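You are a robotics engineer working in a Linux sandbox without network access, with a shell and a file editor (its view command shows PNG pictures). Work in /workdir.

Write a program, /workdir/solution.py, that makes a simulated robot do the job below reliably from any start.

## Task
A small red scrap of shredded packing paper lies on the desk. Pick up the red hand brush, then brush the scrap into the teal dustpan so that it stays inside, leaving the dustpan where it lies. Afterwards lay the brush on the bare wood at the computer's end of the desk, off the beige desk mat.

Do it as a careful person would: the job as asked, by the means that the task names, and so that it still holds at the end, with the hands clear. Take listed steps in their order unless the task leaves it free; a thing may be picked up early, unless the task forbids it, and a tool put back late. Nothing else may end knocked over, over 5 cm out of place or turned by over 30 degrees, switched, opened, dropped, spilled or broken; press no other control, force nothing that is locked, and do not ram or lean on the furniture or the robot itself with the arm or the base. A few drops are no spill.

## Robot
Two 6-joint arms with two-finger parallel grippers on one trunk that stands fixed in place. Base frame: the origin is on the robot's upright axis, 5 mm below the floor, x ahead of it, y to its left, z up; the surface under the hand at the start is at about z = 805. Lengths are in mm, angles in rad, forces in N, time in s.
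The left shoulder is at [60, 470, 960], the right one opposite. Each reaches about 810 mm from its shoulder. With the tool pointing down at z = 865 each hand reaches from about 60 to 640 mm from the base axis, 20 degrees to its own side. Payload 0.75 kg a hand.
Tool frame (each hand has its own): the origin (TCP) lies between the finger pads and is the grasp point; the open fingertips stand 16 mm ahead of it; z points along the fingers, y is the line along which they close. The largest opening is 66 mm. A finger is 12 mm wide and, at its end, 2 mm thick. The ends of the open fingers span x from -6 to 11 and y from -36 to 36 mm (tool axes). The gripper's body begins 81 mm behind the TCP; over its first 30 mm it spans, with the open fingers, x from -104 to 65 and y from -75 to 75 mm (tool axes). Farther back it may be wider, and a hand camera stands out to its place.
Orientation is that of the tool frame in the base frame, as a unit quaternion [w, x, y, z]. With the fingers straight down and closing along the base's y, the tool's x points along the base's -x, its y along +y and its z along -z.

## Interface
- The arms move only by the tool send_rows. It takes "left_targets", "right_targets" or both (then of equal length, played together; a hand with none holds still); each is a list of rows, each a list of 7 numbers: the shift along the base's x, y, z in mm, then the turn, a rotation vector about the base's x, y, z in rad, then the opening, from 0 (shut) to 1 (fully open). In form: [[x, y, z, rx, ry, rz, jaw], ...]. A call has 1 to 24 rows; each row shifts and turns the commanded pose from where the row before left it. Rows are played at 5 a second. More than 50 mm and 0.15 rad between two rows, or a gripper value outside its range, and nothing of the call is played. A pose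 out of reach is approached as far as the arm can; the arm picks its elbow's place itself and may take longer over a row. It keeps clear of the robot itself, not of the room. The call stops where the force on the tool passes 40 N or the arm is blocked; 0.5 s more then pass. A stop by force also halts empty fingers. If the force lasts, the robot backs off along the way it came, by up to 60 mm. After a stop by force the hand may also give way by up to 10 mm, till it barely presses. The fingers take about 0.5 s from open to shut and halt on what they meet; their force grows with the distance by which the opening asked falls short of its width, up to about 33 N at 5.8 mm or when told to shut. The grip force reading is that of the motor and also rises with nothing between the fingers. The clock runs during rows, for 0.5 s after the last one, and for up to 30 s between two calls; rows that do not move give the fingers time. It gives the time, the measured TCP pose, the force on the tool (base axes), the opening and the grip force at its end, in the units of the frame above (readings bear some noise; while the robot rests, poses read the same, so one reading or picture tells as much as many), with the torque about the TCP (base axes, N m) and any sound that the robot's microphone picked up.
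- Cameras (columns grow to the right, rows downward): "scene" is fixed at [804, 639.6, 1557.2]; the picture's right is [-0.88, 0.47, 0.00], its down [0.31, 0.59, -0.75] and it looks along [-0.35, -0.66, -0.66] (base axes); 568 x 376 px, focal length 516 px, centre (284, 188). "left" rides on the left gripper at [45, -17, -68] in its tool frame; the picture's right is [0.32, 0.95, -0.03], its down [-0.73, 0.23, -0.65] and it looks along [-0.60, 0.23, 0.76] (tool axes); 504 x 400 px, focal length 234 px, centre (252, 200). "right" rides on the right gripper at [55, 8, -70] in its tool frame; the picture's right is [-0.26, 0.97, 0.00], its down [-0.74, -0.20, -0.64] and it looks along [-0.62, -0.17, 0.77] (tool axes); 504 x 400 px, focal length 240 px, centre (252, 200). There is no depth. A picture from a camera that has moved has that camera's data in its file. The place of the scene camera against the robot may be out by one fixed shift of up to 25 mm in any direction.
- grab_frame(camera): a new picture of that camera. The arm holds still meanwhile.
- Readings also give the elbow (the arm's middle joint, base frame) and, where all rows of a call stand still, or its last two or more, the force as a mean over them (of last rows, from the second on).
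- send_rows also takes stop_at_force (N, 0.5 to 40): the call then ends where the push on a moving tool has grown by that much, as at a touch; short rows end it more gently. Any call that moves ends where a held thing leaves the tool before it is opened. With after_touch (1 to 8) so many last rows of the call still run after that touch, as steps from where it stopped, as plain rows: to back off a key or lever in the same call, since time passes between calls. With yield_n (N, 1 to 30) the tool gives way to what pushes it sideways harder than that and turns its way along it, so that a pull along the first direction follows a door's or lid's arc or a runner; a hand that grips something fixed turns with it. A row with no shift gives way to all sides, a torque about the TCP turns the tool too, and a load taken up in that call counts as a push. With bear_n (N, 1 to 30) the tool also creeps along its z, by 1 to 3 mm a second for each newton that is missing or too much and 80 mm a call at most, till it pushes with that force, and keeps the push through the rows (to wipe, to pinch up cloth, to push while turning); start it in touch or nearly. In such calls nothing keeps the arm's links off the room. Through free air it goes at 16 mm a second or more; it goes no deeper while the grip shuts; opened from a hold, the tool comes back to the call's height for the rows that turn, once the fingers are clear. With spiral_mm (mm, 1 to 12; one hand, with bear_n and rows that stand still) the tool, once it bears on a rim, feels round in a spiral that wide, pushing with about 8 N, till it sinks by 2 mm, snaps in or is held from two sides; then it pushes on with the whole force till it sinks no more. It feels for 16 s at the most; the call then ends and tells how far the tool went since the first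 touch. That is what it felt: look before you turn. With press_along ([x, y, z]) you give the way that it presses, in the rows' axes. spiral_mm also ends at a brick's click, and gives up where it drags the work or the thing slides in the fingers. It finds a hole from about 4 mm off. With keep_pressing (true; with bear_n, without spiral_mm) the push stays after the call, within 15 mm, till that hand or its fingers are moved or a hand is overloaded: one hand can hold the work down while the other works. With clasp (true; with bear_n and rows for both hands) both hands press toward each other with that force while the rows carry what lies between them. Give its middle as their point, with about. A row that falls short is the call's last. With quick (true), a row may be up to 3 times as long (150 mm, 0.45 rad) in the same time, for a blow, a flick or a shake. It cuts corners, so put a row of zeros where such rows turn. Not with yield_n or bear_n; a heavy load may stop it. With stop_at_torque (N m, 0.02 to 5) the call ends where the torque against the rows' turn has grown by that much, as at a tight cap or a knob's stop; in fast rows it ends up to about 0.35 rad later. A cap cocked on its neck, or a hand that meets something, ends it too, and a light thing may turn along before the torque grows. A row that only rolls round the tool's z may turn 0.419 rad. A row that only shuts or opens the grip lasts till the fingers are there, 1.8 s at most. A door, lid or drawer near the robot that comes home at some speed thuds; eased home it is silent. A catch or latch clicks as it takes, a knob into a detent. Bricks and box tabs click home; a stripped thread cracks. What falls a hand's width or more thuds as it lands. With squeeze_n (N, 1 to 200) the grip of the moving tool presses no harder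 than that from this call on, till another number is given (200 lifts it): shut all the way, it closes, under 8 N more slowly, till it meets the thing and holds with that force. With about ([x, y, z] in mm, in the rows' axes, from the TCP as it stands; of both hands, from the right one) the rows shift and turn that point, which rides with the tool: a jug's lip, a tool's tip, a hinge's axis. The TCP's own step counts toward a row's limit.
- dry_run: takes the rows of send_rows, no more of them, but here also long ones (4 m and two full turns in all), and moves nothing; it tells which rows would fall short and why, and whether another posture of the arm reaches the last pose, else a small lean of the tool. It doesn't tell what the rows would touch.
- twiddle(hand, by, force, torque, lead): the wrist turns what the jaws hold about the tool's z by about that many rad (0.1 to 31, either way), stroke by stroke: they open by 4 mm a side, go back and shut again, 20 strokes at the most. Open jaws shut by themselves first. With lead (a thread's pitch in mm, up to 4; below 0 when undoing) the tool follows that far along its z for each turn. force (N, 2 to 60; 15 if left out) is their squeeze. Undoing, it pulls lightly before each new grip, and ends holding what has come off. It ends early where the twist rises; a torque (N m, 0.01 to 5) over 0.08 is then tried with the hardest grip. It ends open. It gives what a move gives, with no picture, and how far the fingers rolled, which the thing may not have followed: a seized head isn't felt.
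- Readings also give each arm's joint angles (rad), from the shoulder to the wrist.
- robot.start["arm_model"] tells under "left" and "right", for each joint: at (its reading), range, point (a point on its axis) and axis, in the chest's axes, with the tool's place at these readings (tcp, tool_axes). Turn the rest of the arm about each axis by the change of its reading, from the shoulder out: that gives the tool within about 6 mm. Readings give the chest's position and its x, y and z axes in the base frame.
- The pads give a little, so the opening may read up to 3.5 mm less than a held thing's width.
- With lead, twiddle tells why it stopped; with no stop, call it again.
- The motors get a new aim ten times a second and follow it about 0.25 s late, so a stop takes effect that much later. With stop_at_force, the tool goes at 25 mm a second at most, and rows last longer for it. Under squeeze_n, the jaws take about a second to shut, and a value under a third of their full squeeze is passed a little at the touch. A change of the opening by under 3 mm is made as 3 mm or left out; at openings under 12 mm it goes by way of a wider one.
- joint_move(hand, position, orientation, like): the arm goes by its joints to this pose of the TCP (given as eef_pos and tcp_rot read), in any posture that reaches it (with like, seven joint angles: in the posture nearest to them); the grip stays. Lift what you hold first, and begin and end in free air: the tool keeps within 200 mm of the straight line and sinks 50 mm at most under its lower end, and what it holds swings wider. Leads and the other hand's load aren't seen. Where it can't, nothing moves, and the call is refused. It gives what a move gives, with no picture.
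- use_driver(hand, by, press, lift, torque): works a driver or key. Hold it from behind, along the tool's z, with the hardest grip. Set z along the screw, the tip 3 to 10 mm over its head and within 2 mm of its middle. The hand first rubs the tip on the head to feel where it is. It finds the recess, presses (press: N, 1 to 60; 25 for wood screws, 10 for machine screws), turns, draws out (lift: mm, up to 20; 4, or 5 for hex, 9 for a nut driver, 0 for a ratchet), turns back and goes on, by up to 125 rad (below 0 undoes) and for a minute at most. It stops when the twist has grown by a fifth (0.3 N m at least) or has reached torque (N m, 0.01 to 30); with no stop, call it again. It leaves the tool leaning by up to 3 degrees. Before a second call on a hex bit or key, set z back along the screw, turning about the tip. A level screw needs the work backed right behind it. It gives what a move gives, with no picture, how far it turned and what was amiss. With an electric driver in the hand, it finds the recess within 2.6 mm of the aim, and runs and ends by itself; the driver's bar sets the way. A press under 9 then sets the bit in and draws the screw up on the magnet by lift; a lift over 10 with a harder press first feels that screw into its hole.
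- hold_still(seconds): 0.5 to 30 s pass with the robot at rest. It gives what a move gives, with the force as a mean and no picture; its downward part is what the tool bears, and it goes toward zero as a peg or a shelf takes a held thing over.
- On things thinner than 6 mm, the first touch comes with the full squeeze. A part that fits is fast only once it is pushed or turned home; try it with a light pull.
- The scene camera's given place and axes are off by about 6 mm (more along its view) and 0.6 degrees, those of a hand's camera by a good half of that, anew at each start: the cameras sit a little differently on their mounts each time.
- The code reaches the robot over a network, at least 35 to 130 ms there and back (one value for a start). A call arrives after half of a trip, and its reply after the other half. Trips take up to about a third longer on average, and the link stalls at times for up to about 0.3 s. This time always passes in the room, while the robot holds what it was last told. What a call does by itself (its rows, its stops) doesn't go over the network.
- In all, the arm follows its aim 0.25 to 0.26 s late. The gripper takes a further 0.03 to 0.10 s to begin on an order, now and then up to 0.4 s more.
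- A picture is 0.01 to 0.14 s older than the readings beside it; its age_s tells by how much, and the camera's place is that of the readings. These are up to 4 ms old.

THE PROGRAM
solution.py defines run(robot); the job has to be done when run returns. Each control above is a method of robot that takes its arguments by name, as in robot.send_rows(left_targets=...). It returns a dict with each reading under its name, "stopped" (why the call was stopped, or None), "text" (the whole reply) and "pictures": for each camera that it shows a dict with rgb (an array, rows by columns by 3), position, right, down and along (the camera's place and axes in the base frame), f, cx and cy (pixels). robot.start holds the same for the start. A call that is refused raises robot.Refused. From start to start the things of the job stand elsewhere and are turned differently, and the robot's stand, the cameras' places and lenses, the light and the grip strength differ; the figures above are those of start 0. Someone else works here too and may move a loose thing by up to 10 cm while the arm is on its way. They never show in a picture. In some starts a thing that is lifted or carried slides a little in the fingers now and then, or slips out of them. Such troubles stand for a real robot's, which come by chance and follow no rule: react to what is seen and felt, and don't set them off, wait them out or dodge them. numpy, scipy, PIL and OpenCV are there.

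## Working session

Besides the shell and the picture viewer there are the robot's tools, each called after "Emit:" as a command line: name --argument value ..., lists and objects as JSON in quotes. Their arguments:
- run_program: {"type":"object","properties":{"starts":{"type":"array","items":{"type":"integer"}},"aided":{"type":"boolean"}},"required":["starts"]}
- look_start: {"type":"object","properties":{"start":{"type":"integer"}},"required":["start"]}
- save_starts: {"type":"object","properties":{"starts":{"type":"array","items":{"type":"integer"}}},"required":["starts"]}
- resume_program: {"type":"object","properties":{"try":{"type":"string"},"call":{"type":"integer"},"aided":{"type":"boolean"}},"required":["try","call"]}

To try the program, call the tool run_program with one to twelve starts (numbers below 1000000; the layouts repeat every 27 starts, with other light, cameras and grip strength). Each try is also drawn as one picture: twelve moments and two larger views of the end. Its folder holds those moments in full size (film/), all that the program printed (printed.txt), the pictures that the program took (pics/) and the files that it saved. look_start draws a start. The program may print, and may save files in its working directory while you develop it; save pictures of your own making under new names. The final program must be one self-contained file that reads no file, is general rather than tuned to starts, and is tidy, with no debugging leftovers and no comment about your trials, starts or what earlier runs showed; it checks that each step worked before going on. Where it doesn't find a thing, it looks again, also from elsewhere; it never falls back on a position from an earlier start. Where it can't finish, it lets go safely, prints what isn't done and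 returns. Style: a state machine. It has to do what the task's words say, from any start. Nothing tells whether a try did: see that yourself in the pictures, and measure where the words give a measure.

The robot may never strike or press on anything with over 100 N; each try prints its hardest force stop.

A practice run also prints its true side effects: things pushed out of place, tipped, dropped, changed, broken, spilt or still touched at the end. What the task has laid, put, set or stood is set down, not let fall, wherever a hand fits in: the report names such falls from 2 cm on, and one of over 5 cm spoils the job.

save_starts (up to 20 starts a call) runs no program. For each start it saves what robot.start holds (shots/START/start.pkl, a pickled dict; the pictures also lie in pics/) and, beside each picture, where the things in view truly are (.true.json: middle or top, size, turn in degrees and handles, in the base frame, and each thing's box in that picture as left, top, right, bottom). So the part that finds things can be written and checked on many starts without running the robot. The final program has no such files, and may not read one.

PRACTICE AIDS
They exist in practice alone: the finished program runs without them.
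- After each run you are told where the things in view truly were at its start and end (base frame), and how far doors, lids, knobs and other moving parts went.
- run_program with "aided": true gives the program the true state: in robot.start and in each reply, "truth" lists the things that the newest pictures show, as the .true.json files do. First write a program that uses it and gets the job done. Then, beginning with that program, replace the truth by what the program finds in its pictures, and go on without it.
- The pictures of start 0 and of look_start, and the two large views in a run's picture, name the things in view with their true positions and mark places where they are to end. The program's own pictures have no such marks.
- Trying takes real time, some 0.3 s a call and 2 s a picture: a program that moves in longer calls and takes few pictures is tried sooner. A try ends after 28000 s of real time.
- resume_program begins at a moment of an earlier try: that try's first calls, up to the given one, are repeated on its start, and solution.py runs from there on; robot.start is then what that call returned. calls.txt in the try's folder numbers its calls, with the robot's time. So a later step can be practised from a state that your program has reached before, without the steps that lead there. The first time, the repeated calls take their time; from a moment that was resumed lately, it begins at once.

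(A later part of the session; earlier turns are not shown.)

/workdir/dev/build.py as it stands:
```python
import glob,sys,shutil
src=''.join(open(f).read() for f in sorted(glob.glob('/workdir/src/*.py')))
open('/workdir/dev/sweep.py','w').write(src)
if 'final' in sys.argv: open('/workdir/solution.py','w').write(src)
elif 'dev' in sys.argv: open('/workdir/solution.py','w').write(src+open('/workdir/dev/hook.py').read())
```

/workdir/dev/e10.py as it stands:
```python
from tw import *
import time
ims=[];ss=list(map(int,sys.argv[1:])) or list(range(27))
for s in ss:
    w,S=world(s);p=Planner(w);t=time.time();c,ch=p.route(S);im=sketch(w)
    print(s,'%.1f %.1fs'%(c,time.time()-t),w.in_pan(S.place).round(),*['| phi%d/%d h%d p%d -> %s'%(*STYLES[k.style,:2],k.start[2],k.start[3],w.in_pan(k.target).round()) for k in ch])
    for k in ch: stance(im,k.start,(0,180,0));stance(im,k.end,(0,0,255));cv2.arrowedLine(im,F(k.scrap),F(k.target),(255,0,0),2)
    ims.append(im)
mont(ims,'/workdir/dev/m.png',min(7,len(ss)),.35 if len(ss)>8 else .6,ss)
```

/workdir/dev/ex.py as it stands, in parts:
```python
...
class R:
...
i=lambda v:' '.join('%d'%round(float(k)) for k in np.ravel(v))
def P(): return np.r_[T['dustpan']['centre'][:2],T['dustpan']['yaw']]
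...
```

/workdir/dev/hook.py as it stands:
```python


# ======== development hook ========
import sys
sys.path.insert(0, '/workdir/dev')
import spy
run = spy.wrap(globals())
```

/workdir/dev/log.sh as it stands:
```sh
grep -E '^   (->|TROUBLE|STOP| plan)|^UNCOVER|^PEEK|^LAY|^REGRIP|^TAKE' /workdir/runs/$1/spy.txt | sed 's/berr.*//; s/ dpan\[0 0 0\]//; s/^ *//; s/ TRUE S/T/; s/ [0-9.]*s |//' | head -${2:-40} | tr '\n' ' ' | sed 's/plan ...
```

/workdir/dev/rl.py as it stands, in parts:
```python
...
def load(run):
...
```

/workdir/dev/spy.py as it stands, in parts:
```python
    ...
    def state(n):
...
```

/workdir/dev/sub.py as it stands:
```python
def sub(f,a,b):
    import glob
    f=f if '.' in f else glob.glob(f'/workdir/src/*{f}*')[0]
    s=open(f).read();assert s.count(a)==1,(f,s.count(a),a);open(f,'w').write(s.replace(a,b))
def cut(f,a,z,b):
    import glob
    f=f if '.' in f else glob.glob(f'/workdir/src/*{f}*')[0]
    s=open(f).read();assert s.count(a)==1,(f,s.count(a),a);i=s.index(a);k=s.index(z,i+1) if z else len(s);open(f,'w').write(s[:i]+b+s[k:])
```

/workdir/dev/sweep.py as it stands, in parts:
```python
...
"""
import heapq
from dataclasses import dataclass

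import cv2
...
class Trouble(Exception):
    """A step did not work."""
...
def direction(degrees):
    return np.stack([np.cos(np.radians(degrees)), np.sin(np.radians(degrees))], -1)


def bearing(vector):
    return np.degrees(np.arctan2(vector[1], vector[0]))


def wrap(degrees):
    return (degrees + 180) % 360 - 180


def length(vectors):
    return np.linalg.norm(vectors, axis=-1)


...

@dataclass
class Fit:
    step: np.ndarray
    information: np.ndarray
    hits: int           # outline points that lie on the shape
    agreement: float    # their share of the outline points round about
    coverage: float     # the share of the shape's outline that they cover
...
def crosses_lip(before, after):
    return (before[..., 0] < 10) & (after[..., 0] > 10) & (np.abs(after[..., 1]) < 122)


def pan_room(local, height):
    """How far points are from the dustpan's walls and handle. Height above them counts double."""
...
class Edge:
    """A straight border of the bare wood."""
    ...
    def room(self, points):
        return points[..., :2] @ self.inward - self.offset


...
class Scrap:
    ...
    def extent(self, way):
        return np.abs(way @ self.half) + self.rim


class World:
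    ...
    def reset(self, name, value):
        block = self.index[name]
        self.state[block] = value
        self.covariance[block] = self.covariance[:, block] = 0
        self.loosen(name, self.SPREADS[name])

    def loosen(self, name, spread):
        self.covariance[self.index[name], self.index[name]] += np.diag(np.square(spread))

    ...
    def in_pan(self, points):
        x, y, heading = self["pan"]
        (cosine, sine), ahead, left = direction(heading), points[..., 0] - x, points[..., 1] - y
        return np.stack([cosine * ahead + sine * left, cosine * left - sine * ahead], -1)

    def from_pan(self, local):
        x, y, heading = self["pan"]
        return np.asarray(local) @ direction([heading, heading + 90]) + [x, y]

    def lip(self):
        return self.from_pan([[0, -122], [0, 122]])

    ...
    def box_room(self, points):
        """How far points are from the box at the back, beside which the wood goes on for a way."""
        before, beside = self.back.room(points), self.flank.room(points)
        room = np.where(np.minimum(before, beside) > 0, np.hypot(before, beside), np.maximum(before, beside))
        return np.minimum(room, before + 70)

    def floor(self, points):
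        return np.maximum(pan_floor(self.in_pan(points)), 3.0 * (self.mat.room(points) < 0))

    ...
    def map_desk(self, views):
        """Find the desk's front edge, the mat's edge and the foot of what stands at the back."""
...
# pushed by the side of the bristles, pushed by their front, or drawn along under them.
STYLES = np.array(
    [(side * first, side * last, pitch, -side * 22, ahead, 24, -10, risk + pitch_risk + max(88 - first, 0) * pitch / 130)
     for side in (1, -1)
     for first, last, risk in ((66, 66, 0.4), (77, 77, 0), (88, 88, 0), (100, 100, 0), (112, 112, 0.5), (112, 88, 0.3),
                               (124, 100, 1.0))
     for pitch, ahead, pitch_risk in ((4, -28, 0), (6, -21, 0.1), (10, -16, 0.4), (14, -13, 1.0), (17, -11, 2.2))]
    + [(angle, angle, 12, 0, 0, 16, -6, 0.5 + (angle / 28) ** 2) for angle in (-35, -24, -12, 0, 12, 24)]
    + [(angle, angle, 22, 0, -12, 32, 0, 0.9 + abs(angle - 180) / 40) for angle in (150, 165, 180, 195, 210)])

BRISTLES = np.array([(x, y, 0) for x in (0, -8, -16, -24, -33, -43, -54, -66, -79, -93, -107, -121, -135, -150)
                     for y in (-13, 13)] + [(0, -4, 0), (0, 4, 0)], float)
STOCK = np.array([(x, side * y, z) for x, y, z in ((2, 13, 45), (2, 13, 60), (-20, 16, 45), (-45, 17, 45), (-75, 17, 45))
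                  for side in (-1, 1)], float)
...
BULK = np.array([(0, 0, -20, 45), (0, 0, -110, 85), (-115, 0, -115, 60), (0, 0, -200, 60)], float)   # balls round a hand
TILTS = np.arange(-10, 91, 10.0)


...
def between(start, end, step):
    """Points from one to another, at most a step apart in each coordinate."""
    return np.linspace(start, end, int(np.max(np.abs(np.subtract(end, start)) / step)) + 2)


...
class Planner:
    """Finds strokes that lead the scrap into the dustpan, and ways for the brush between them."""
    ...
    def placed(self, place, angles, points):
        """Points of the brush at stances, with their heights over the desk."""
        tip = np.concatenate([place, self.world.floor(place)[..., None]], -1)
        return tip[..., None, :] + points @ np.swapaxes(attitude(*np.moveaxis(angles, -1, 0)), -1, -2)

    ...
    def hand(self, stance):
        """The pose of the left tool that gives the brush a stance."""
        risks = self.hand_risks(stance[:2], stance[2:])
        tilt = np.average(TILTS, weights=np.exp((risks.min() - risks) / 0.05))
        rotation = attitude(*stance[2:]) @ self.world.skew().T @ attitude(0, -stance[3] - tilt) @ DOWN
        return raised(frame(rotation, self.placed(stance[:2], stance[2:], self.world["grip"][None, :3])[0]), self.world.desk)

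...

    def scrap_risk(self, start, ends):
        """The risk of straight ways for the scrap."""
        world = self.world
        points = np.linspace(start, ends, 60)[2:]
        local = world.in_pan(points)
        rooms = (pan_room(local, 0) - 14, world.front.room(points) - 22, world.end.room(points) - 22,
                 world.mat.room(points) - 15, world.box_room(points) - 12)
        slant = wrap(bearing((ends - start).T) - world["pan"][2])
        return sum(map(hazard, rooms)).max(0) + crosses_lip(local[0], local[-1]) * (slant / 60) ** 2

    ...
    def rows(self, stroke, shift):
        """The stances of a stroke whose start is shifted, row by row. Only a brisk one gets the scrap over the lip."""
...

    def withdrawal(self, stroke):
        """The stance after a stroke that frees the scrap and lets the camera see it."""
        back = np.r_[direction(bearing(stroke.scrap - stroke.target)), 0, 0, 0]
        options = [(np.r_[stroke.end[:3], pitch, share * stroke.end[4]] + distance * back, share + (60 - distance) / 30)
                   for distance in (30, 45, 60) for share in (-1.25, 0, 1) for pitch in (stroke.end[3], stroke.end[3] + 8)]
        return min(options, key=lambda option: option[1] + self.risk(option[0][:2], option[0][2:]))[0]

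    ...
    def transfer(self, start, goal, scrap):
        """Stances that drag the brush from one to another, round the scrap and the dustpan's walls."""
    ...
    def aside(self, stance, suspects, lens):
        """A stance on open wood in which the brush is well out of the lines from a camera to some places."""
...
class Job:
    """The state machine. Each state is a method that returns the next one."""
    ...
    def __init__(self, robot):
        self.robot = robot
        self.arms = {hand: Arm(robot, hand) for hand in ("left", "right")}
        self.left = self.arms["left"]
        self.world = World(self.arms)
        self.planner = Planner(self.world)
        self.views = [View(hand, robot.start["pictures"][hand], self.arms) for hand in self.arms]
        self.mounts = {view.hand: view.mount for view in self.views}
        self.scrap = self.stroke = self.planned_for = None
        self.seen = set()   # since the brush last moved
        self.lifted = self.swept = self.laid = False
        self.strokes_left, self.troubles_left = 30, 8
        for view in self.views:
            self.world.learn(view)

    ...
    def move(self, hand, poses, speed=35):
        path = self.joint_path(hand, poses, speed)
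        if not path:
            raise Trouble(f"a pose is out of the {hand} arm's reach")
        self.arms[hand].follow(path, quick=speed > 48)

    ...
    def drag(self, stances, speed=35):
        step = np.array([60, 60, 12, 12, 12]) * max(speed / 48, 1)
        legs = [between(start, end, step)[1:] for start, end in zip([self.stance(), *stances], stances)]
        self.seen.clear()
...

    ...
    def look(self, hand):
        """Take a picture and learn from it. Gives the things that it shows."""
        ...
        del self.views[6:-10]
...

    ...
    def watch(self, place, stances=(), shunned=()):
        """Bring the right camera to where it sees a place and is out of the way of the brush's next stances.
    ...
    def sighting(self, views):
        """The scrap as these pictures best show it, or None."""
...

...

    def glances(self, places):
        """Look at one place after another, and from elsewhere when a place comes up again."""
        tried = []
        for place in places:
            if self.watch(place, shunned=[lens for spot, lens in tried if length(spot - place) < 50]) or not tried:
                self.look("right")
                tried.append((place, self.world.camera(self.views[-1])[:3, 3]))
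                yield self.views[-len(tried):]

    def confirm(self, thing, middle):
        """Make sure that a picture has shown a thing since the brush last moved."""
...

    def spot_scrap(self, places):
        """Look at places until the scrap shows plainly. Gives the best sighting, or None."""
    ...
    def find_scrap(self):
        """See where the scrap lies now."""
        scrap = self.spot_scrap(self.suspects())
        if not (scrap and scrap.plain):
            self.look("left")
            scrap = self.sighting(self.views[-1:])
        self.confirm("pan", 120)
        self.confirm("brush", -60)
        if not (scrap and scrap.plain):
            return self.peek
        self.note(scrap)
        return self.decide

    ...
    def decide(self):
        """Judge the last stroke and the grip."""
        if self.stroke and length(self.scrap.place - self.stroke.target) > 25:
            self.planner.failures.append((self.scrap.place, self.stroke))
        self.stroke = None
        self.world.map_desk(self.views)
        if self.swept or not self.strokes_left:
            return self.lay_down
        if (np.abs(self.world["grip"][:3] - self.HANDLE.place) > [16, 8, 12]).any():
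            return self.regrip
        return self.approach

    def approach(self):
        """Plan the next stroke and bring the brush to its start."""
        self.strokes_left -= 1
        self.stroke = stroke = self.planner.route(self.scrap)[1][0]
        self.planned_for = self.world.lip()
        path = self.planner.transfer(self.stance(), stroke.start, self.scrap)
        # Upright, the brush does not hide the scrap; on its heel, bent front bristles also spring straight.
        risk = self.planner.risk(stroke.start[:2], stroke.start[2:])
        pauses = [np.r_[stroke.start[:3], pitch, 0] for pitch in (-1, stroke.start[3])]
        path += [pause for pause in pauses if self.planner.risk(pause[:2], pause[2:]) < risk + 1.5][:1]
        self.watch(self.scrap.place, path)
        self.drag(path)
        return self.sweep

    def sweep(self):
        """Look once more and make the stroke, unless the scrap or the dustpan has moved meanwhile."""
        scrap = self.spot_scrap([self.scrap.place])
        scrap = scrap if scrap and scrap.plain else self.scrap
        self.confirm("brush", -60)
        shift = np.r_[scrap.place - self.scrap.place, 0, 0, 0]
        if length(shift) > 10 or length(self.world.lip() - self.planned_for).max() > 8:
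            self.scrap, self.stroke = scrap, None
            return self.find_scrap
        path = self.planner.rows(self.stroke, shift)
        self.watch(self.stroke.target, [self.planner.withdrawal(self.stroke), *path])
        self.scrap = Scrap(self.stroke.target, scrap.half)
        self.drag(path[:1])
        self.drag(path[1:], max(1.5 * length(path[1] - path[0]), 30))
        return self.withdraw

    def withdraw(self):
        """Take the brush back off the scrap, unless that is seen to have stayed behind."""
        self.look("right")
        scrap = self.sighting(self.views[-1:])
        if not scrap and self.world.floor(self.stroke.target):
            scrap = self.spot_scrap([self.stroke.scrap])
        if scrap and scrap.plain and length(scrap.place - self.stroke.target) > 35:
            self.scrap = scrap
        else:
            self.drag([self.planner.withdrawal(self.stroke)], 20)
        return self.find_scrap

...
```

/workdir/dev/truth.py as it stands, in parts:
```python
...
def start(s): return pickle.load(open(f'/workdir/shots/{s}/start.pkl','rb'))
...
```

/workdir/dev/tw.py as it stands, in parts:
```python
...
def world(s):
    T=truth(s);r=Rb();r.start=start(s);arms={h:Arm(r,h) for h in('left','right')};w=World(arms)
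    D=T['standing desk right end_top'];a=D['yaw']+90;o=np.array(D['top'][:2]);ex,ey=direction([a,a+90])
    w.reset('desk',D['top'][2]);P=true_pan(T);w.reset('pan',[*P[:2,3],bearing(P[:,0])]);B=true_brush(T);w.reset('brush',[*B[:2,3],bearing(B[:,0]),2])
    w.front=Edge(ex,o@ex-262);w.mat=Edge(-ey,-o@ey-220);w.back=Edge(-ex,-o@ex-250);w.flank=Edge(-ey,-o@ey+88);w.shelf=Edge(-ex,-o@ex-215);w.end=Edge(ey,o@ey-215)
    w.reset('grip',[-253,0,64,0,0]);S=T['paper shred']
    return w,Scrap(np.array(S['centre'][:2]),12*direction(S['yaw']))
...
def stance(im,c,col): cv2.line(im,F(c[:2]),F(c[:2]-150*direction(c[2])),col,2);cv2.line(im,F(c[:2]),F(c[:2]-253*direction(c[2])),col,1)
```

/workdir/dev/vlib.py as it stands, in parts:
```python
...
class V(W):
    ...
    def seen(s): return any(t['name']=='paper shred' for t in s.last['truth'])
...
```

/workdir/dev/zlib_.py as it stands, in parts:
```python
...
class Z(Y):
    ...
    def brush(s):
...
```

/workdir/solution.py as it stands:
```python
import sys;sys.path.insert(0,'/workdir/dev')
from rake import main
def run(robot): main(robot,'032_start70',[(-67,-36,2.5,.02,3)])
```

```bash
cd /workdir; python - <<'E'
import sys;sys.path.insert(0,'dev')
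from sub import *
cut('plan','STYLES = np.array(','BRISTLES = np','''STYLES = np.array(
    [(side * first, side * last, pitch, -side * 22, ahead, 24, -10, risk + pitch_risk + max(88 - first, 0) * pitch / 130)
     for side in (1, -1)
     for first, last, risk in ((66, 66, 0.6), (77, 77, 0), (88, 88, 0), (100, 100, 0), (112, 112, 0.5), (112, 88, 0.3),
                               (124, 100, 1.0))
     for pitch, ahead, pitch_risk in ((3.5, -30, 0), (6, -21, 0.1), (10, -16, 0.4), (14, -13, 1.0), (17, -11, 2.5))]
    + [(angle, angle, pitch, 0, 0, 16, -6, risk + pitch_risk)
       for angle, risk in ((-22, 1.6), (-15, 0.8), (-8, 0.6), (0, 0.5), (8, 0.6), (15, 0.8), (22, 1.6))
       for pitch, pitch_risk in ((12, 0), (18, 0.5))]
    + [(angle, angle, 22, 0, -12, 32, 0, 0.9 + abs(angle - 180) / 25) for angle in (155, 167, 180, 193, 205)])

''')
sub('plan','''@dataclass
class Stroke:
    scrap: np.ndarray
    target: np.ndarray
    style: int
''','''def pushed_lie(lie, heading, sideways, distance):
    """The scrap's bearing after a push. It turns to lie along the bristles, unless their side clamps it end on."""
    push = heading + 90 * sideways
    off = wrap(2 * (lie - push)) / 2
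    turned = 2 * np.degrees(np.arctan(np.clip(np.tan(np.radians(off / 2)) * np.exp(distance / 17), -1, 1)))
    return push + np.where(sideways & (np.abs(off) < 35), off, turned)


@dataclass
class Stroke:
    scrap: np.ndarray
    target: np.ndarray
    lie: float      # the bearing in which it leaves the scrap
    style: int
''')
cut('plan','    def scrap_risk(self, start, ends):','    def withdrawal(','''    def scrap_costs(self, start, ends):
        """What straight ways for the scrap cost, the brush aside."""
        world = self.world
        points, distance = np.linspace(start, ends, 60)[2:], length(ends - start)
        local = world.in_pan(points)
        rooms = (pan_room(local, 0) - 14, world.front.room(points) - 22, world.end.room(points) - 22,
                 world.mat.room(points) - 15, world.box_room(points) - 18)
        slant = wrap(bearing((ends - start).T) - world["pan"][2])
        cost = 1 + distance / 400 + sum(map(hazard, rooms)).max(0) + crosses_lip(local[0], local[-1]) * (slant / 60) ** 2
        return np.where((distance > 18) & (distance < 300), cost, np.inf)

    def strokes(self, scrap, targets):
        """The best strokes to the targets. Gives the target, whether the scrap will lie badly, the cost and the stroke."""
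        world = self.world
        distance, course = length(targets - scrap.place), bearing((targets - scrap.place).T)
        headings = wrap(course[:, None] - STYLES[:, 0])
        target, style = np.nonzero((headings > -115) & (headings < 30))
        first, last, pitch, lean, ahead, run_up, through, cost = STYLES[style].T
        heading, way, distance = headings[target, style], direction(course[target]), distance[target]
        angles = np.linspace(np.c_[heading, pitch, lean], np.c_[heading + first - last, pitch, lean], 14)
        progress = np.linspace(-run_up - scrap.extent(way), distance + through, 14)
        places = scrap.place + way * progress[..., None] - ahead[:, None] * direction(angles[..., 0])
        stances = np.concatenate([places, angles], -1)
        bristles = self.placed(places, angles, BRISTLES[6:28:4] * [1, 0, 0])
        propped = (world.floor(bristles) > bristles[..., 2] + 3).any(-1).mean(0)
        drift = np.tan(np.radians(np.maximum(np.abs(first) - 15, 0) * (np.abs(first) < 45))) * distance
        cost = cost * (0.6 + distance / 250) + self.risk(places, angles).max(0) + 4 * propped + (drift / 8) ** 2

        # The lip is a small step. A brush that crosses it tip first rolls the scrap over it. Heel first,
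        # the brush has to be low and nearly along the lip, and the scrap has to lead with one end.
        before, after = world.in_pan(scrap.place), world.in_pan(targets[target])
        inward = wrap(heading - world["pan"][2])

        def lie_after(travel):
            lie = pushed_lie(bearing(scrap.half), heading, lean != 0, travel)
            slant = np.sign(inward) * (lie - world["pan"][2] - 90) % 180
            return lie, (np.abs(inward) > 90) & ((slant < 14) | (slant > 128))

        badly = lie_after(np.maximum(-before[0] - scrap.extent(direction(world["pan"][2])), 0))[1]
        heel_first = 0.3 * pitch + np.maximum(np.abs(inward) - 117, 0) / 8 + 6 * badly
        cost += crosses_lip(before, after) * (np.abs(inward) > 90) * heel_first
        for place, failure in self.failures:
            if length(place - scrap.place) < 30:
                unlike = length((angles[0] - failure.start[2:]) / [20, 10, 20]) + np.abs(STYLES[failure.style, 0] - first) / 40
                cost += 1.5 * np.exp(-unlike)
        lie, badly = lie_after(distance)
        outcome = 2 * target + (badly & (after[:, 0] < 0) & (np.abs(after[:, 1]) < 110))
        for kind in np.unique(outcome):
            best = np.where(outcome == kind, cost, np.inf).argmin()
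            stroke = Stroke(scrap.place, targets[kind // 2], lie[best], style[best], *stances[[0, -1], best])
            yield kind // 2, kind % 2, cost[best], stroke

    def route(self, scrap):
        """The cheapest chain of strokes that ends in the dustpan, with its cost."""
        nodes, (depth, across) = self.world.from_pan(STATIONS), STATIONS.T
        goals = (depth > 80) & (depth <= self.DEPTH) & (np.abs(across) < 80)
        shallow = goals * ((self.DEPTH - depth) / 40 + (across / 130) ** 2)
        ways = np.array([self.scrap_costs(start, nodes) + shallow for start in [*nodes, scrap.place]])
        to_go = np.where(goals, 0, np.inf)
        for _ in range(8):
            to_go = np.minimum(to_go, (ways[:-1] + 0.8 + to_go).min(1))
        settled, queue, count = np.zeros((len(nodes), 2), bool), [(0, 0, 0, -1, 0, [])], itertools.count(1)
        while queue:
            _, _, cost, node, badly, chain = heapq.heappop(queue)
            if chain:
                if goals[node]:
                    return cost, chain
                if settled[node, :badly + 1].any():
                    continue
                settled[node, badly] = True
                scrap = Scrap(nodes[node], 12 * direction(chain[-1].lie))
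            outlook = np.where(settled[:, 0], np.inf, ways[node] + to_go)
            useful = np.flatnonzero(outlook < outlook.min() + 7)
            for k, badly, risk, stroke in self.strokes(scrap, nodes[useful]) if len(useful) else ():
                total = cost + ways[node, useful[k]] + risk
                heapq.heappush(queue, (total + to_go[useful[k]], next(count), total, useful[k], badly, chain + [stroke]))
        raise Trouble("no stroke leads into the dustpan")

    def legs(self, stroke, shift):
        """The stances of a stroke whose start is shifted, in legs that are short just past the lip."""
        stances = between(stroke.start + shift, stroke.end, 16)
        before, after = self.world.in_pan(np.array([stroke.scrap, stroke.target]))
        if not crosses_lip(before, after):
            return [stances[:1], stances[1:]]
        depths = self.world.in_pan(stances - stroke.end + np.r_[stroke.target, 0, 0, 0])[:, 0]
        halts = np.flatnonzero((depths > 8) & (depths < 60)) + 1
        return [leg for leg in np.split(stances, [1, *halts]) if len(leg)]

''')
sub('plan','TILTS = np.arange(-10, 91, 10.0)\n','''TILTS = np.arange(-10, 71, 10.0)

# The places, in the dustpan's frame, from one to another of which the scrap is swept.
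STATIONS = np.array([(depth, side * across) for depth in (-75, -48, -32, -22, -15, 24, 70, 95, 115, 180, 255, 300, 380)
                     for across in (8, 24, 45, 70, 92, 146, 160, 178) for side in (-1, 1)], float)
''')
sub('head','import heapq\n','import heapq\nimport itertools\n')
sub('world','(before[..., 0] < 10) & (after[..., 0] > 10)','(before[..., 0] < 4) & (after[..., 0] > 4)')
cut('job','        path = self.planner.rows(self.stroke, shift)','    def withdraw(self):','''        legs, lip = self.planner.legs(self.stroke, shift), self.world.lip()
        self.watch(self.stroke.target, [self.planner.withdrawal(self.stroke), *np.vstack(legs)])
        self.scrap = Scrap(self.stroke.target, scrap.half)
        self.drag(legs[0])
        for leg in legs[1:]:
            self.drag(leg, 30)
            self.world.loosen("pan", np.array([4, 4, 1]) * (len(legs) > 2))
            self.look("right")
            if length(self.world.lip() - lip).max() > 7:
                self.stroke.end, self.scrap = leg[-1], Scrap(self.stroke.target + (leg[-1] - self.stroke.end)[:2], scrap.half)
                break
        return self.withdraw

''')
sub('job','''        self.look("right")
        scrap = self.sighting(self.views[-1:])
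        if not scrap and self.world.floor''','''        scrap = self.sighting(self.views[-1:])
        if not scrap and self.world.floor''')
sub('job','"""Look once more and make the stroke, unless the scrap or the dustpan has moved meanwhile."""','"""Look once more, make the stroke if all still lies as planned, and break it off if the dustpan gives way."""')
sub('job','''        self.world.map_desk(self.views)
        if self.swept or not self.strokes_left:''','''        self.world.map_desk(self.views)
        self.strokes_left = max(self.strokes_left - 1, 0)
        if self.swept or not self.strokes_left:''')
sub('job','''        self.strokes_left -= 1
        self.stroke = stroke''','''        self.stroke = stroke''')
sub('job','self.strokes_left, self.troubles_left = 30, 8','self.strokes_left, self.troubles_left = 25, 8')
sub('dev/e10.py',"-> %s'%(*STYLES[k.style,:2],k.start[2],k.start[3],w.in_pan(k.target).round())",">%d,%d a%d'%(*STYLES[k.style,:2],k.start[2],k.start[3],*w.in_pan(k.target).round(),(k.lie-w['pan'][2])%180)")
sub('dev/tw.py',"    w.reset('grip'","""    if 'keycap box' in T:
        b=T['keycap box'];c=np.array(b['centre'][:2]);e=direction([b['yaw'],b['yaw']-90]);w.back=Edge(e[1],c@e[1]+b['size'][1]/2);w.flank=Edge(e[0],c@e[0]+b['size'][0]/2)
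    w.reset('grip'""")
E
python dev/build.py; python dev/e10.py | sed 's/phi//g'
```

```text
0 4.6 3.0s [-117.  156.] | 0/0 h-73 p12 >-75,-24 a13 | 77/77 h-74 p3 >115,-24 a13
1 3.5 7.0s [-77.  36.] | 0/0 h-70 p12 >-48,-24 a25 | 77/77 h-83 p3 >115,-24 a25
2 13.3 26.5s [376. -89.] | 112/88 h-63 p3 >300,-178 a37 | 88/88 h-89 p3 >180,-178 a92 | 0/0 h-6 p12 >-22,-160 a84 | -8/-8 h-70 p12 >-48,-45 a20 | -88/-88 h-34 p14 >-15,8 a146 | -100/-100 h-65 p3 >115,45 a115
3 38.3 10.9s [410. -62.] | 100/100 h-68 p3 >255,-178 a177 | 0/0 h-11 p12 >-15,-146 a83 | -66/-66 h-29 p17 >-15,-45 a83 | -66/-66 h-65 p14 >24,8 a119 | -112/-88 h-50 p6 >115,45 a134
4 3.6 0.7s [-23.  99.] | 8/8 h-40 p12 >115,-45 a35
5 5.1 13.1s [-92. 191.] | 0/0 h-71 p18 >-15,-24 a19 | 88/88 h-89 p3 >115,-24 a19
6 3.9 9.9s [-79. 144.] | 0/0 h-73 p12 >-32,-24 a15 | 88/88 h-87 p3 >115,-24 a15
7 3.8 7.6s [-82.  55.] | 0/0 h-52 p12 >-48,-8 a28 | 77/77 h-80 p3 >115,-45 a28
8 3.4 5.3s [-55.  -9.] | 66/66 h-78 p3 >115,-24 a35
9 3.6 6.3s [-68.  20.] | 0/0 h-94 p12 >-75,-8 a166 | 77/77 h-79 p3 >115,-45 a166
10 4.2 14.5s [-36. 138.] | 0/0 h-91 p12 >-32,-24 a1 | 77/77 h-80 p3 >115,-24 a1
11 7.4 9.1s [ 158. -154.] | 180/180 h-87 p22 >-75,-146 a87 | -8/-8 h-31 p12 >115,45 a143
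12 5.6 7.8s [  38. -186.] | 88/88 h-7 p10 >-75,-146 a72 | -8/-8 h-26 p12 >115,45 a143
13 19.6 21.0s [ 381. -144.] | 88/88 h-82 p3 >255,-178 a107 | 0/0 h-13 p12 >-15,-160 a86 | -15/-15 h-70 p12 >-32,-92 a29 | -77/-77 h-65 p3 >95,45 a29
14 2.1 1.0s [ -74. -110.] | 88/88 h-83 p6 >115,-24 a6
15 1.5 0.7s [-40. -28.] | 88/88 h-79 p3 >115,-24 a154
16 20.1 17.2s [ 346. -239.] | 8/8 h-49 p12 >255,-160 a40 | 8/8 h-4 p12 >-22,-178 a85 | -15/-15 h-70 p12 >-32,-45 a19 | -66/-66 h-41 p14 >-15,8 a19 | -88/-88 h-66 p10 >115,70 a19
17 3.7 2.6s [-66.  83.] | 15/15 h-64 p12 >115,-45 a39
18 2.9 2.6s [-28.   8.] | 0/0 h-49 p12 >-15,-24 a21 | 88/88 h-69 p3 >115,-24 a21
19 16.7 23.5s [347. -47.] | 88/88 h-75 p10 >255,-70 a106 | 88/88 h0 p10 >255,-178 a106 | 0/0 h-5 p12 >-32,-160 a86 | -15/-15 h-70 p12 >-48,-8 a21 | -88/-88 h-68 p10 >-15,8 a21 | -100/-100 h-66 p3 >115,45 a21
20 3.5 0.7s [-52.  98.] | 15/15 h-55 p12 >115,-45 a34
21 4.0 1.5s [-98.  99.] | 15/15 h-64 p12 >115,-70 a36
22 7.3 12.9s [ 107. -160.] | 180/180 h-83 p22 >-48,-146 a84 | 88/88 h-76 p6 >-48,92 a84 | -88/-88 h-20 p3 >95,8 a57
23 26.2 26.2s [ 413. -102.] | 88/88 h-83 p3 >255,-178 a117 | 0/0 h-24 p12 >-15,-160 a86 | -66/-66 h-37 p17 >-32,-24 a86 | -112/-88 h-63 p10 >115,45 a137
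24 11.5 19.9s [ 306. -140.] | 88/88 h-53 p3 >255,-178 a60 | 0/0 h-5 p12 >-32,-160 a86 | -15/-15 h-70 p12 >-48,-24 a21 | -88/-88 h-22 p10 >-32,24 a159 | -100/-100 h-64 p3 >115,70 a117
25 54.4 6.9s [398.  -4.] | 88/88 h-37 p6 >255,-178 a142 | 0/0 h-3 p12 >-15,-160 a86 | -22/-22 h-68 p12 >-15,8 a22 | -22/-22 h-57 p12 >-22,45 a32 | -112/-88 h-52 p14 >70,70 a32 | -112/-112 h-68 p10 >115,70 a32
26 1.9 0.8s [-28. -17.] | 77/77 h-81 p3 >115,-24 a100
```

```bash
cd /workdir; for r in 031_start58 031_start59 031_start60 031_start65 031_start66 023_start0 023_start1 023_start11 023_start8; do echo == $r; sh dev/log.sh $r 12 | cut -c1-130 | tail -n +2; done
```

```text
== 031_start58
 plan 4.0 phi15 h-40 p12 a0 ->[115 -15] +0 -> S[-13 48] T[-12 47 a25 t0]  
 plan 3.4 phi-77 h-42 p4 a-30 ->[-75 -15] +1 -> S[-69 -9] T[-69 -12 a29 t0]  
 plan 2.0 phi77 h-73 p4 a-30 ->[115 -45] +0 -> S[115 -44] T[49 -24 a90 t0]  UNCOVER @54 t111 -> S[49 17] T[51 10 a105 t0]  
 plan 1.7 phi0 h-11 p12 a0 ->[115 -15] +0 

== 031_start59
 plan 5.4 phi77 h-95 p4 a-30 ->[-48 178] +2 -> S[-53 178] T[-50 178 a71 t0]  
 plan 4.0 phi0 h-82 p12 a0 ->[-16 -45] +1 -> S[-26 -51] T[-25 -50 a9 t0]  
 plan 1.7 phi100 h-87 p4 a-30 ->[115 -15] +0 -> S[-15 -43] T[-13 -42 a2 t0]  
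 plan 2.0 phi77 h-66 p4 a-30 ->[115 -15] +0 -> S[115 -16] T[12 -38 a15 t10] dpan[1 0 0]  UNCOVER @60 t129 

== 031_start60
 plan 3.8 phi0 h-70 p12 a0 ->[-16 -45] +1 -> S[-14 -56] T[-14 -56 a120 t0]  
 plan 1.6 phi88 h-81 p4 a-30 ->[115 -45] +0 -> S[123 -39] T[125 -39 a177 t0]  LAY_DOWN @41 t71 -> S[124 -39] T[125 -39 a177 t0]  

== 031_start65
 plan 6.9 phi180 h-84 p22 a-12 ->[-48 -160] +2 -> S[-53 -164] T[-51 -161 a117 t0]  
 plan 3.9 phi88 h-77 p4 a-30 ->[-75 70] +1 -> S[-74 70] T[-78 95 a141 t0]  UNCOVER @42 t95 TROUBLE the scrap is not in sight T[-78

== 031_start66
 plan 5.0 phi88 h7 p4 a-30 ->[-48 -178] +2 -> S[-45 -180] T[-43 -179 a68 t0]  
 plan 3.8 phi88 h-76 p6 a-22 ->[-48 70] +1 -> S[-41 96] T[-40 95 a68 t0]  
 plan 2.0 phi-88 h-18 p6 a-22 ->[115 15] +0 -> S[115 14] T[133 6 a79 t90]  UNCOVER @53 t117 TROUBLE the scrap is not in sight T[13

== 023_start0
 plan 5.3 phi0 h-67 p12 a0 ->[-48 -45] +1 -> S[-118 158] T[-117 156 a119 t0]  -> S[-48 -45] T[-48 -54 a117 t0]  -> S[-48 -53] T[-4
 plan 1.5 phi88 h-70 p4 a-36 ->[105 -15] +0 -> S[-48 -53] T[-48 -54 a117 t0]  -> S[105 -15] T[127 -11 a147 t0]  -> S[126 -10] T[12

== 023_start1
 plan 3.6 phi0 h-74 p12 a0 ->[-48 -45] +1 -> S[-78 34] T[-77 36 a132 t0]  -> S[-49 -47] T[-44 -41 a20 t0]  -> S[-45 -43] T[-44 -41
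 plan 1.5 phi88 h-82 p4 a-36 ->[105 -15] +0 -> S[-45 -43] T[-44 -41 a20 t0]  -> S[105 -15] T[122 -9 a49 t0] dpan[5 1 0]  -> S[121 

== 023_start11
 plan 7.3 phi180 h-84 p22 a-12 ->[-48 -160] +2 -> S[158 -156] T[155 -155 a122 t1]  -> S[-47 -161] T[155 -155 a122 t1]  -> S[-54 -1
 plan 3.8 phi88 h-78 p4 a-36 ->[-75 92] +1 -> S[-54 -158] T[-54 -155 a120 t0]  -> S[-75 92] T[-71 112 a9 t0]  -> S[-71 112] T[-71 

== 023_start8
 plan 2.5 phi66 h-74 p4 a-36 ->[105 -15] +0 -> S[-56 -11] T[-55 -9 a36 t0]  -> S[105 -14] T[118 10 a113 t0]  -> S[116 10] T[118 10
```

```bash
cd /workdir; python - <<'E'
import pickle,glob,collections
for f in sorted(glob.glob('runs/03[1-9]*/log.pkl')):
    L=pickle.load(open(f,'rb'));c=collections.Counter()
    for d in L:
        T={t['name']+('_top' if 'top' in t else ''):t for t in d.get('truth') or []}
        if 'dustpan' in T:
            p=T['dustpan'];c[(int(p['foot_top_z'][1]-p['foot_top_z'][0]),int(p['handles'][0][2]-p['foot_top_z'][0]),p['tilt'])]+=1
    print(f[5:16],dict(c))
E
```

```text
031_start56 {(63, 49, 0): 280, (64, 49, 0): 238}
031_start58 {(64, 49, 0): 29, (63, 49, 0): 73}
031_start59 {(64, 49, 0): 46, (63, 49, 0): 41}
031_start60 {(64, 49, 0): 39, (63, 49, 0): 18}
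031_start65 {(63, 49, 0): 72, (64, 49, 0): 60}
031_start66 {(64, 49, 0): 187, (63, 49, 0): 132}
031_start70 {(63, 49, 0): 137, (64, 49, 0): 10}
031_start78 {(63, 49, 0): 113, (64, 49, 0): 168}
032_start56 {(63, 49, 0): 38, (64, 49, 0): 63}
032_start67 {(64, 49, 0): 63, (63, 49, 0): 86}
032_start70 {(63, 49, 0): 60, (64, 49, 0): 69}
032_start78 {(63, 49, 0): 49, (64, 49, 0): 107}
039_start40 {(64, 49, 0): 87, (63, 49, 0): 73}
039_start46 {(64, 49, 0): 75, (63, 49, 0): 16}
```

```bash
cd /workdir
cat > dev/camp.py <<'E'
"campaign: many lip crossings with random parameters; the brush itself takes the scrap back out"
from ex import *
import ex,sweep,signal,traceback,time,resource
class RR(R):
    fresh=False
    def note(s,o):
        R.note(s,o)
        if 'truth' in o: s.fresh=any(t['name']=='paper shred' for t in o['truth'])
class Camp(Job):
    trial=None;begun=False;fails=0
    def say(s,*a): print(*a,file=s.log)
    def sighting(s,views):
        c=Job.sighting(s,views)
        if not s.robot.fresh or not s.world.held:
            if c and c.plain and s.world.held: s.say('  only seen',i(s.world.in_pan(c.place)),len(s.npic))
            return c
        u,v,a,t=S();w=s.world
        if not(c and c.plain) or length(w.in_pan(c.place)-[u,v])>7: s.say('  missed',i(S()),c and (i(w.in_pan(c.place)),round(c.contrast,2)),len(s.npic))
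        return Scrap(w.from_pan([u,v]),12*direction(w['pan'][2]+a),contrast=1)
    def look(s,h): s.npic.append(0);return Job.look(s,h)
    def decide(s):
        w=s.world;u,v=w.in_pan(s.scrap.place);a=(bearing(s.scrap.half)-w['pan'][2])%180
        if s.trial and s.done:
            s.say(s.trial[0],i(s.trial[1]),'>',i([u,v,a,S()[3]]),'|',i(wrap(P()-s.p0)));s.fails=(s.fails+1)*(s.trial[0]=='X' and u<4)
        s.trial=s.stroke=None
        if time.time()>s.end: return None
        if (np.abs(w['grip'][:3]-s.HANDLE.place)>[16,8,12]).any(): return s.regrip
        if 0<u<210 and abs(v)<122 and u>47: s.say('in the pan');return None
        return s.approach
    def approach(s):
        w=s.world;c=s.scrap;u,v=w.in_pan(c.place);a=(bearing(c.half)-w['pan'][2])%180;rng=s.rng;pl=s.planner;away=abs(wrap(w['pan'][2]))>135
        if not(-80<u<47 and abs(v)<100): return Job.approach(s)
        v0=s.v0 if away else -25;best=None
        cross=u<1 and u>-50 and abs(v-v0)<35 and s.fails<rng.choice([1,1,2])
        for attempt in (cross,False):
            lean=rng.choice([14,22,22,30]);p,ah=[(2.5,-18),(2.5,-36),(4,-26),(7,-18),(11,-14)][rng.integers(5)];pace=rng.choice([14,14,40]);wig=int(pace<20 and rng.random()<.4)
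            kind=rng.choice(3,p=[.6,.3,.1]);best=None
            for k in range(400):
                if attempt:
                    skew=rng.uniform(8,48);phi=rng.uniform(80,120) if away else rng.uniform(70,105)
                    h=wrap(w['pan'][2]+(90+skew if away else skew-90));sd=-1 if away else 1;way=direction(h+sd*phi);d=(26-u)/max(way@direction(w['pan'][2]),.3);st=(p,-sd*lean,ah,22,-10)
                else:
                    tg=np.array([rng.uniform(-42,-14),v0+rng.uniform(-22,22)]);d=length(tg-[u,v]);way=(w.from_pan(tg)-c.place)/d
                    if k%100==99: kind=rng.integers(3)
                    sd=rng.choice([-1,1]);phi=[sd*rng.uniform(78,105),rng.uniform(-15,15),rng.uniform(165,195)][kind];h=wrap(bearing(way)-phi)
                    st=[(7,-sd*22,-19,24,-10),(12,0,0,16,-6),(22,0,-12,32,0)][kind]
                    if d<20 or not -115<h<30: continue
                t=c.place-st[2]*direction(h);A=np.r_[t-way*(st[3]+c.extent(way)),h,st[:2]];B=np.r_[t+way*(d+st[4]),h,st[:2]];K=np.linspace(A,B,6)
                r=pl.risk(K[:,:2],K[:,2:]).max()
                if best is None or r<best[0]: best=(r,A,B,c.place+way*d,[away,lean,p,ah,skew,phi,pace,wig] if attempt else [kind,wrap(h-w['pan'][2]),phi,*tg])
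                if r<1.8: break
            if best and best[0]<3.5: break
        if not best or best[0]>9: s.say('stuck',i([u,v]));return Job.approach(s)
        r,A,B,tg,par=best;s.pace,s.wig=(pace,wig) if attempt else (18,0)
        s.trial=('X' if attempt else 'reset',[*par,u,v,a,S()[3]]);s.done=False;s.p0=P()
        s.stroke=Stroke(c.place,tg,0,0,A,B);s.planned_for=w.lip()
        path=pl.transfer(s.stance(),A,c)+[np.r_[A[:4],0]];s.watch(c.place,path);s.drag(path)
        return s.sweep
    def sweep(s):
        if not s.trial: return Job.sweep(s)
        c=s.spot_scrap([s.scrap.place]);c=c if c and c.plain else s.scrap;s.confirm('brush',-60);w=s.world
        if length(c.place-s.scrap.place)>5 or length(wrap(P()-s.p0))>3: s.say('  disturbed',s.trial[0],i(s.trial[1]),'>',i(S()),'|',i(wrap(P()-s.p0)))
        if length(c.place-s.scrap.place)>5: s.scrap,s.stroke=c,None;return s.find_scrap
        s.p0=P();A,B=s.stroke.start,s.stroke.end;path=between(A,B,s.pace if not s.wig else 3)
        if s.wig: path[:,:2]+=8*np.array([(0,1,1,0,-1,-1)[k%6] for k in range(len(path))])[:,None]*direction(A[2])*(w.in_pan(path-B+np.r_[s.stroke.target,0,0,0])[:,:1]>-12)
        s.watch(s.stroke.target,[s.planner.withdrawal(s.stroke),A,B]);s.scrap=Scrap(s.stroke.target,c.half)
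        s.drag(path[:1]);s.seen.clear();s.move('left',[s.planner.hand(q) for q in path[1:]],48);s.look('right');s.done=True
        if s.robot.fresh: s.say('  at end',i(S()),'|',i(wrap(P()-s.p0)))
        return s.withdraw
def main(robot,limit,v0=10):
    def bark(*a): raise SystemError('watchdog')
    signal.signal(signal.SIGALRM,bark);signal.alarm(limit+400);log=open('camp.txt','w',buffering=1);bad=0
    try:
        j=Camp(RR(robot));j.log=log;j.npic=[];j.v0=v0;j.end=time.time()+limit;j.rng=np.random.default_rng();state=j.survey
        while state and bad<8 and time.time()<j.end+200:
            if state.__name__ in('peek','uncover','regrip'): j.say(' ',state.__name__,len(j.npic))
            try: state=state()
            except (Trouble,robot.Refused) as e: j.say('TROUBLE',state.__name__,e,len(j.npic));bad+=1;j.trial=None;state=j.recover
    except BaseException: print(traceback.format_exc()[-700:],file=log)
    signal.alarm(0);print(resource.getrusage(0).ru_maxrss//1000,'MB',int(time.process_time()))
E
cat > dev/e21.py <<'E'
from tw import *
import time,resource,cProfile,pstats
m=lambda:resource.getrusage(0).ru_maxrss//1000
w,S=world(19);p=Planner(w);print(m())
pr=cProfile.Profile();pr.enable();c,ch=p.route(S);pr.disable();print(m());pstats.Stats(pr).sort_stats('cumtime').print_stats(12)
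t=time.time();p.transfer(ch[1].end,ch[3].start,S);print(m(),time.time()-t)
E
python dev/e21.py | cut -c1-120 | grep -v '^$'
```

```text
89
383
         151564 function calls (151556 primitive calls) in 23.378 seconds
   Ordered by: cumulative time
   List reduced from 127 to 12 due to restriction <12>
   ncalls  tottime  percall  cumtime  percall filename:lineno(function)
        1    0.029    0.029   23.379   23.379 /workdir/dev/sweep.py:818(route)
     6350    0.216    0.000   23.156    0.004 /workdir/dev/sweep.py:777(strokes)
       94    0.819    0.009   21.599    0.230 /workdir/dev/sweep.py:752(risk)
       94    4.609    0.049   11.329    0.121 /workdir/dev/sweep.py:733(hand_risks)
     2865    4.461    0.002    4.461    0.002 {method 'reduce' of 'numpy.ufunc' objects}
      760    0.007    0.000    3.750    0.005 {method 'min' of 'numpy.ndarray' objects}
      282    2.038    0.007    3.473    0.012 /workdir/dev/sweep.py:728(placed)
      376    1.491    0.004    2.448    0.007 /workdir/dev/sweep.py:69(attitude)
      303    1.480    0.005    1.978    0.007 /workdir/dev/sweep.py:455(box_room)
     1985    1.701    0.001    1.701    0.001 /workdir/dev/sweep.py:369(room)
      303    1.189    0.004    1.590    0.005 /workdir/dev/sweep.py:351(pan_room)
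383 1.238149642944336
```

```bash
cd /workdir; python - <<'E'
import sys;sys.path.insert(0,'dev')
from sub import *
sub('plan','''        bristles = self.placed(places, angles, BRISTLES[6:28:4] * [1, 0, 0])
        propped = (world.floor(bristles) > bristles[..., 2] + 3).any(-1).mean(0)
''','')
sub('plan','''cost * (0.6 + distance / 250) + self.risk(places, angles).max(0) + 4 * propped + (drift / 8) ** 2''','''cost * (0.6 + distance / 250) + (drift / 8) ** 2''')
cut('plan','        for kind in np.unique(outcome):','            stroke = Stroke(','''        at_ends = cost + self.risk(places[[0, -1]], angles[[0, -1]]).max(0)
        order = np.lexsort((at_ends, outcome))
        promising = order[np.arange(len(order)) - np.searchsorted(outcome[order], outcome[order]) < 12]
        total = np.full(len(cost), np.inf)
        total[promising] = cost[promising] + self.stroke_risk(places[:, promising], angles[:, promising])
        for kind in np.unique(outcome):
            best = np.where(outcome == kind, total, np.inf).argmin()
''')
sub('plan','yield kind // 2, kind % 2, cost[best], stroke','yield kind // 2, kind % 2, total[best], stroke')
sub('plan','''    def scrap_costs(''','''    def stroke_risk(self, places, angles):
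        """The risk of rows of stances, with that of the heel resting on the dustpan and lifting the tip."""
        bristles = self.placed(places, angles, BRISTLES[6:28:4] * [1, 0, 0])
        propped = (self.world.floor(bristles) > bristles[..., 2] + 3).any(-1)
        return self.risk(places, angles).max(0) + 4 * propped.mean(0)

    def scrap_costs(''')
sub('plan','''        cost += crosses_lip(before, after) * (np.abs(inward) > 90) * heel_first''','''        cost += crosses_lip(before, after) * ((np.abs(inward) > 90) * heel_first + 4 * (lean == 0))''')
E
python dev/build.py;python dev/e21.py | cut -c1-120 | grep -v '^$' | sed -n '1,3p;$p';  python dev/e10.py 0 1 4 7 9 18 19 24 16| sed 's/phi//g'
```

```text
89
226
         204016 function calls (204008 primitive calls) in 10.961 seconds
226 1.379159927368164
0 4.6 1.4s [-117.  156.] | 0/0 h-73 p12 >-75,-24 a13 | 77/77 h-74 p3 >115,-24 a13
1 3.5 3.2s [-77.  36.] | 0/0 h-70 p12 >-48,-24 a25 | 77/77 h-83 p3 >115,-24 a25
4 3.9 2.5s [-23.  99.] | 0/0 h-72 p12 >-15,-24 a3 | 88/88 h-73 p3 >115,-24 a3
7 3.8 3.3s [-82.  55.] | 0/0 h-52 p12 >-48,-8 a28 | 77/77 h-80 p3 >115,-45 a28
9 3.6 3.0s [-68.  20.] | 0/0 h-94 p12 >-75,-8 a166 | 77/77 h-79 p3 >115,-45 a166
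18 2.9 1.2s [-28.   8.] | 0/0 h-49 p12 >-15,-24 a21 | 88/88 h-69 p3 >115,-24 a21
19 16.7 11.1s [347. -47.] | 88/88 h-75 p10 >255,-70 a106 | 88/88 h0 p10 >255,-178 a106 | 0/0 h-5 p12 >-32,-160 a86 | -15/-15 h-70 p12 >-48,-8 a21 | -88/-88 h-68 p10 >-15,8 a21 | -100/-100 h-66 p3 >115,45 a21
24 11.5 10.4s [ 306. -140.] | 88/88 h-53 p3 >255,-178 a60 | 0/0 h-5 p12 >-32,-160 a86 | -15/-15 h-70 p12 >-48,-24 a21 | -88/-88 h-22 p10 >-32,24 a159 | -100/-100 h-64 p3 >115,70 a117
16 20.1 8.3s [ 346. -239.] | 8/8 h-49 p12 >255,-160 a40 | 8/8 h-4 p12 >-22,-178 a85 | -15/-15 h-70 p12 >-32,-45 a19 | -66/-66 h-41 p14 >-15,8 a19 | -88/-88 h-66 p10 >115,70 a19
```

```bash
cd /workdir; python dev/build.py final
```

```text
(no output)
```

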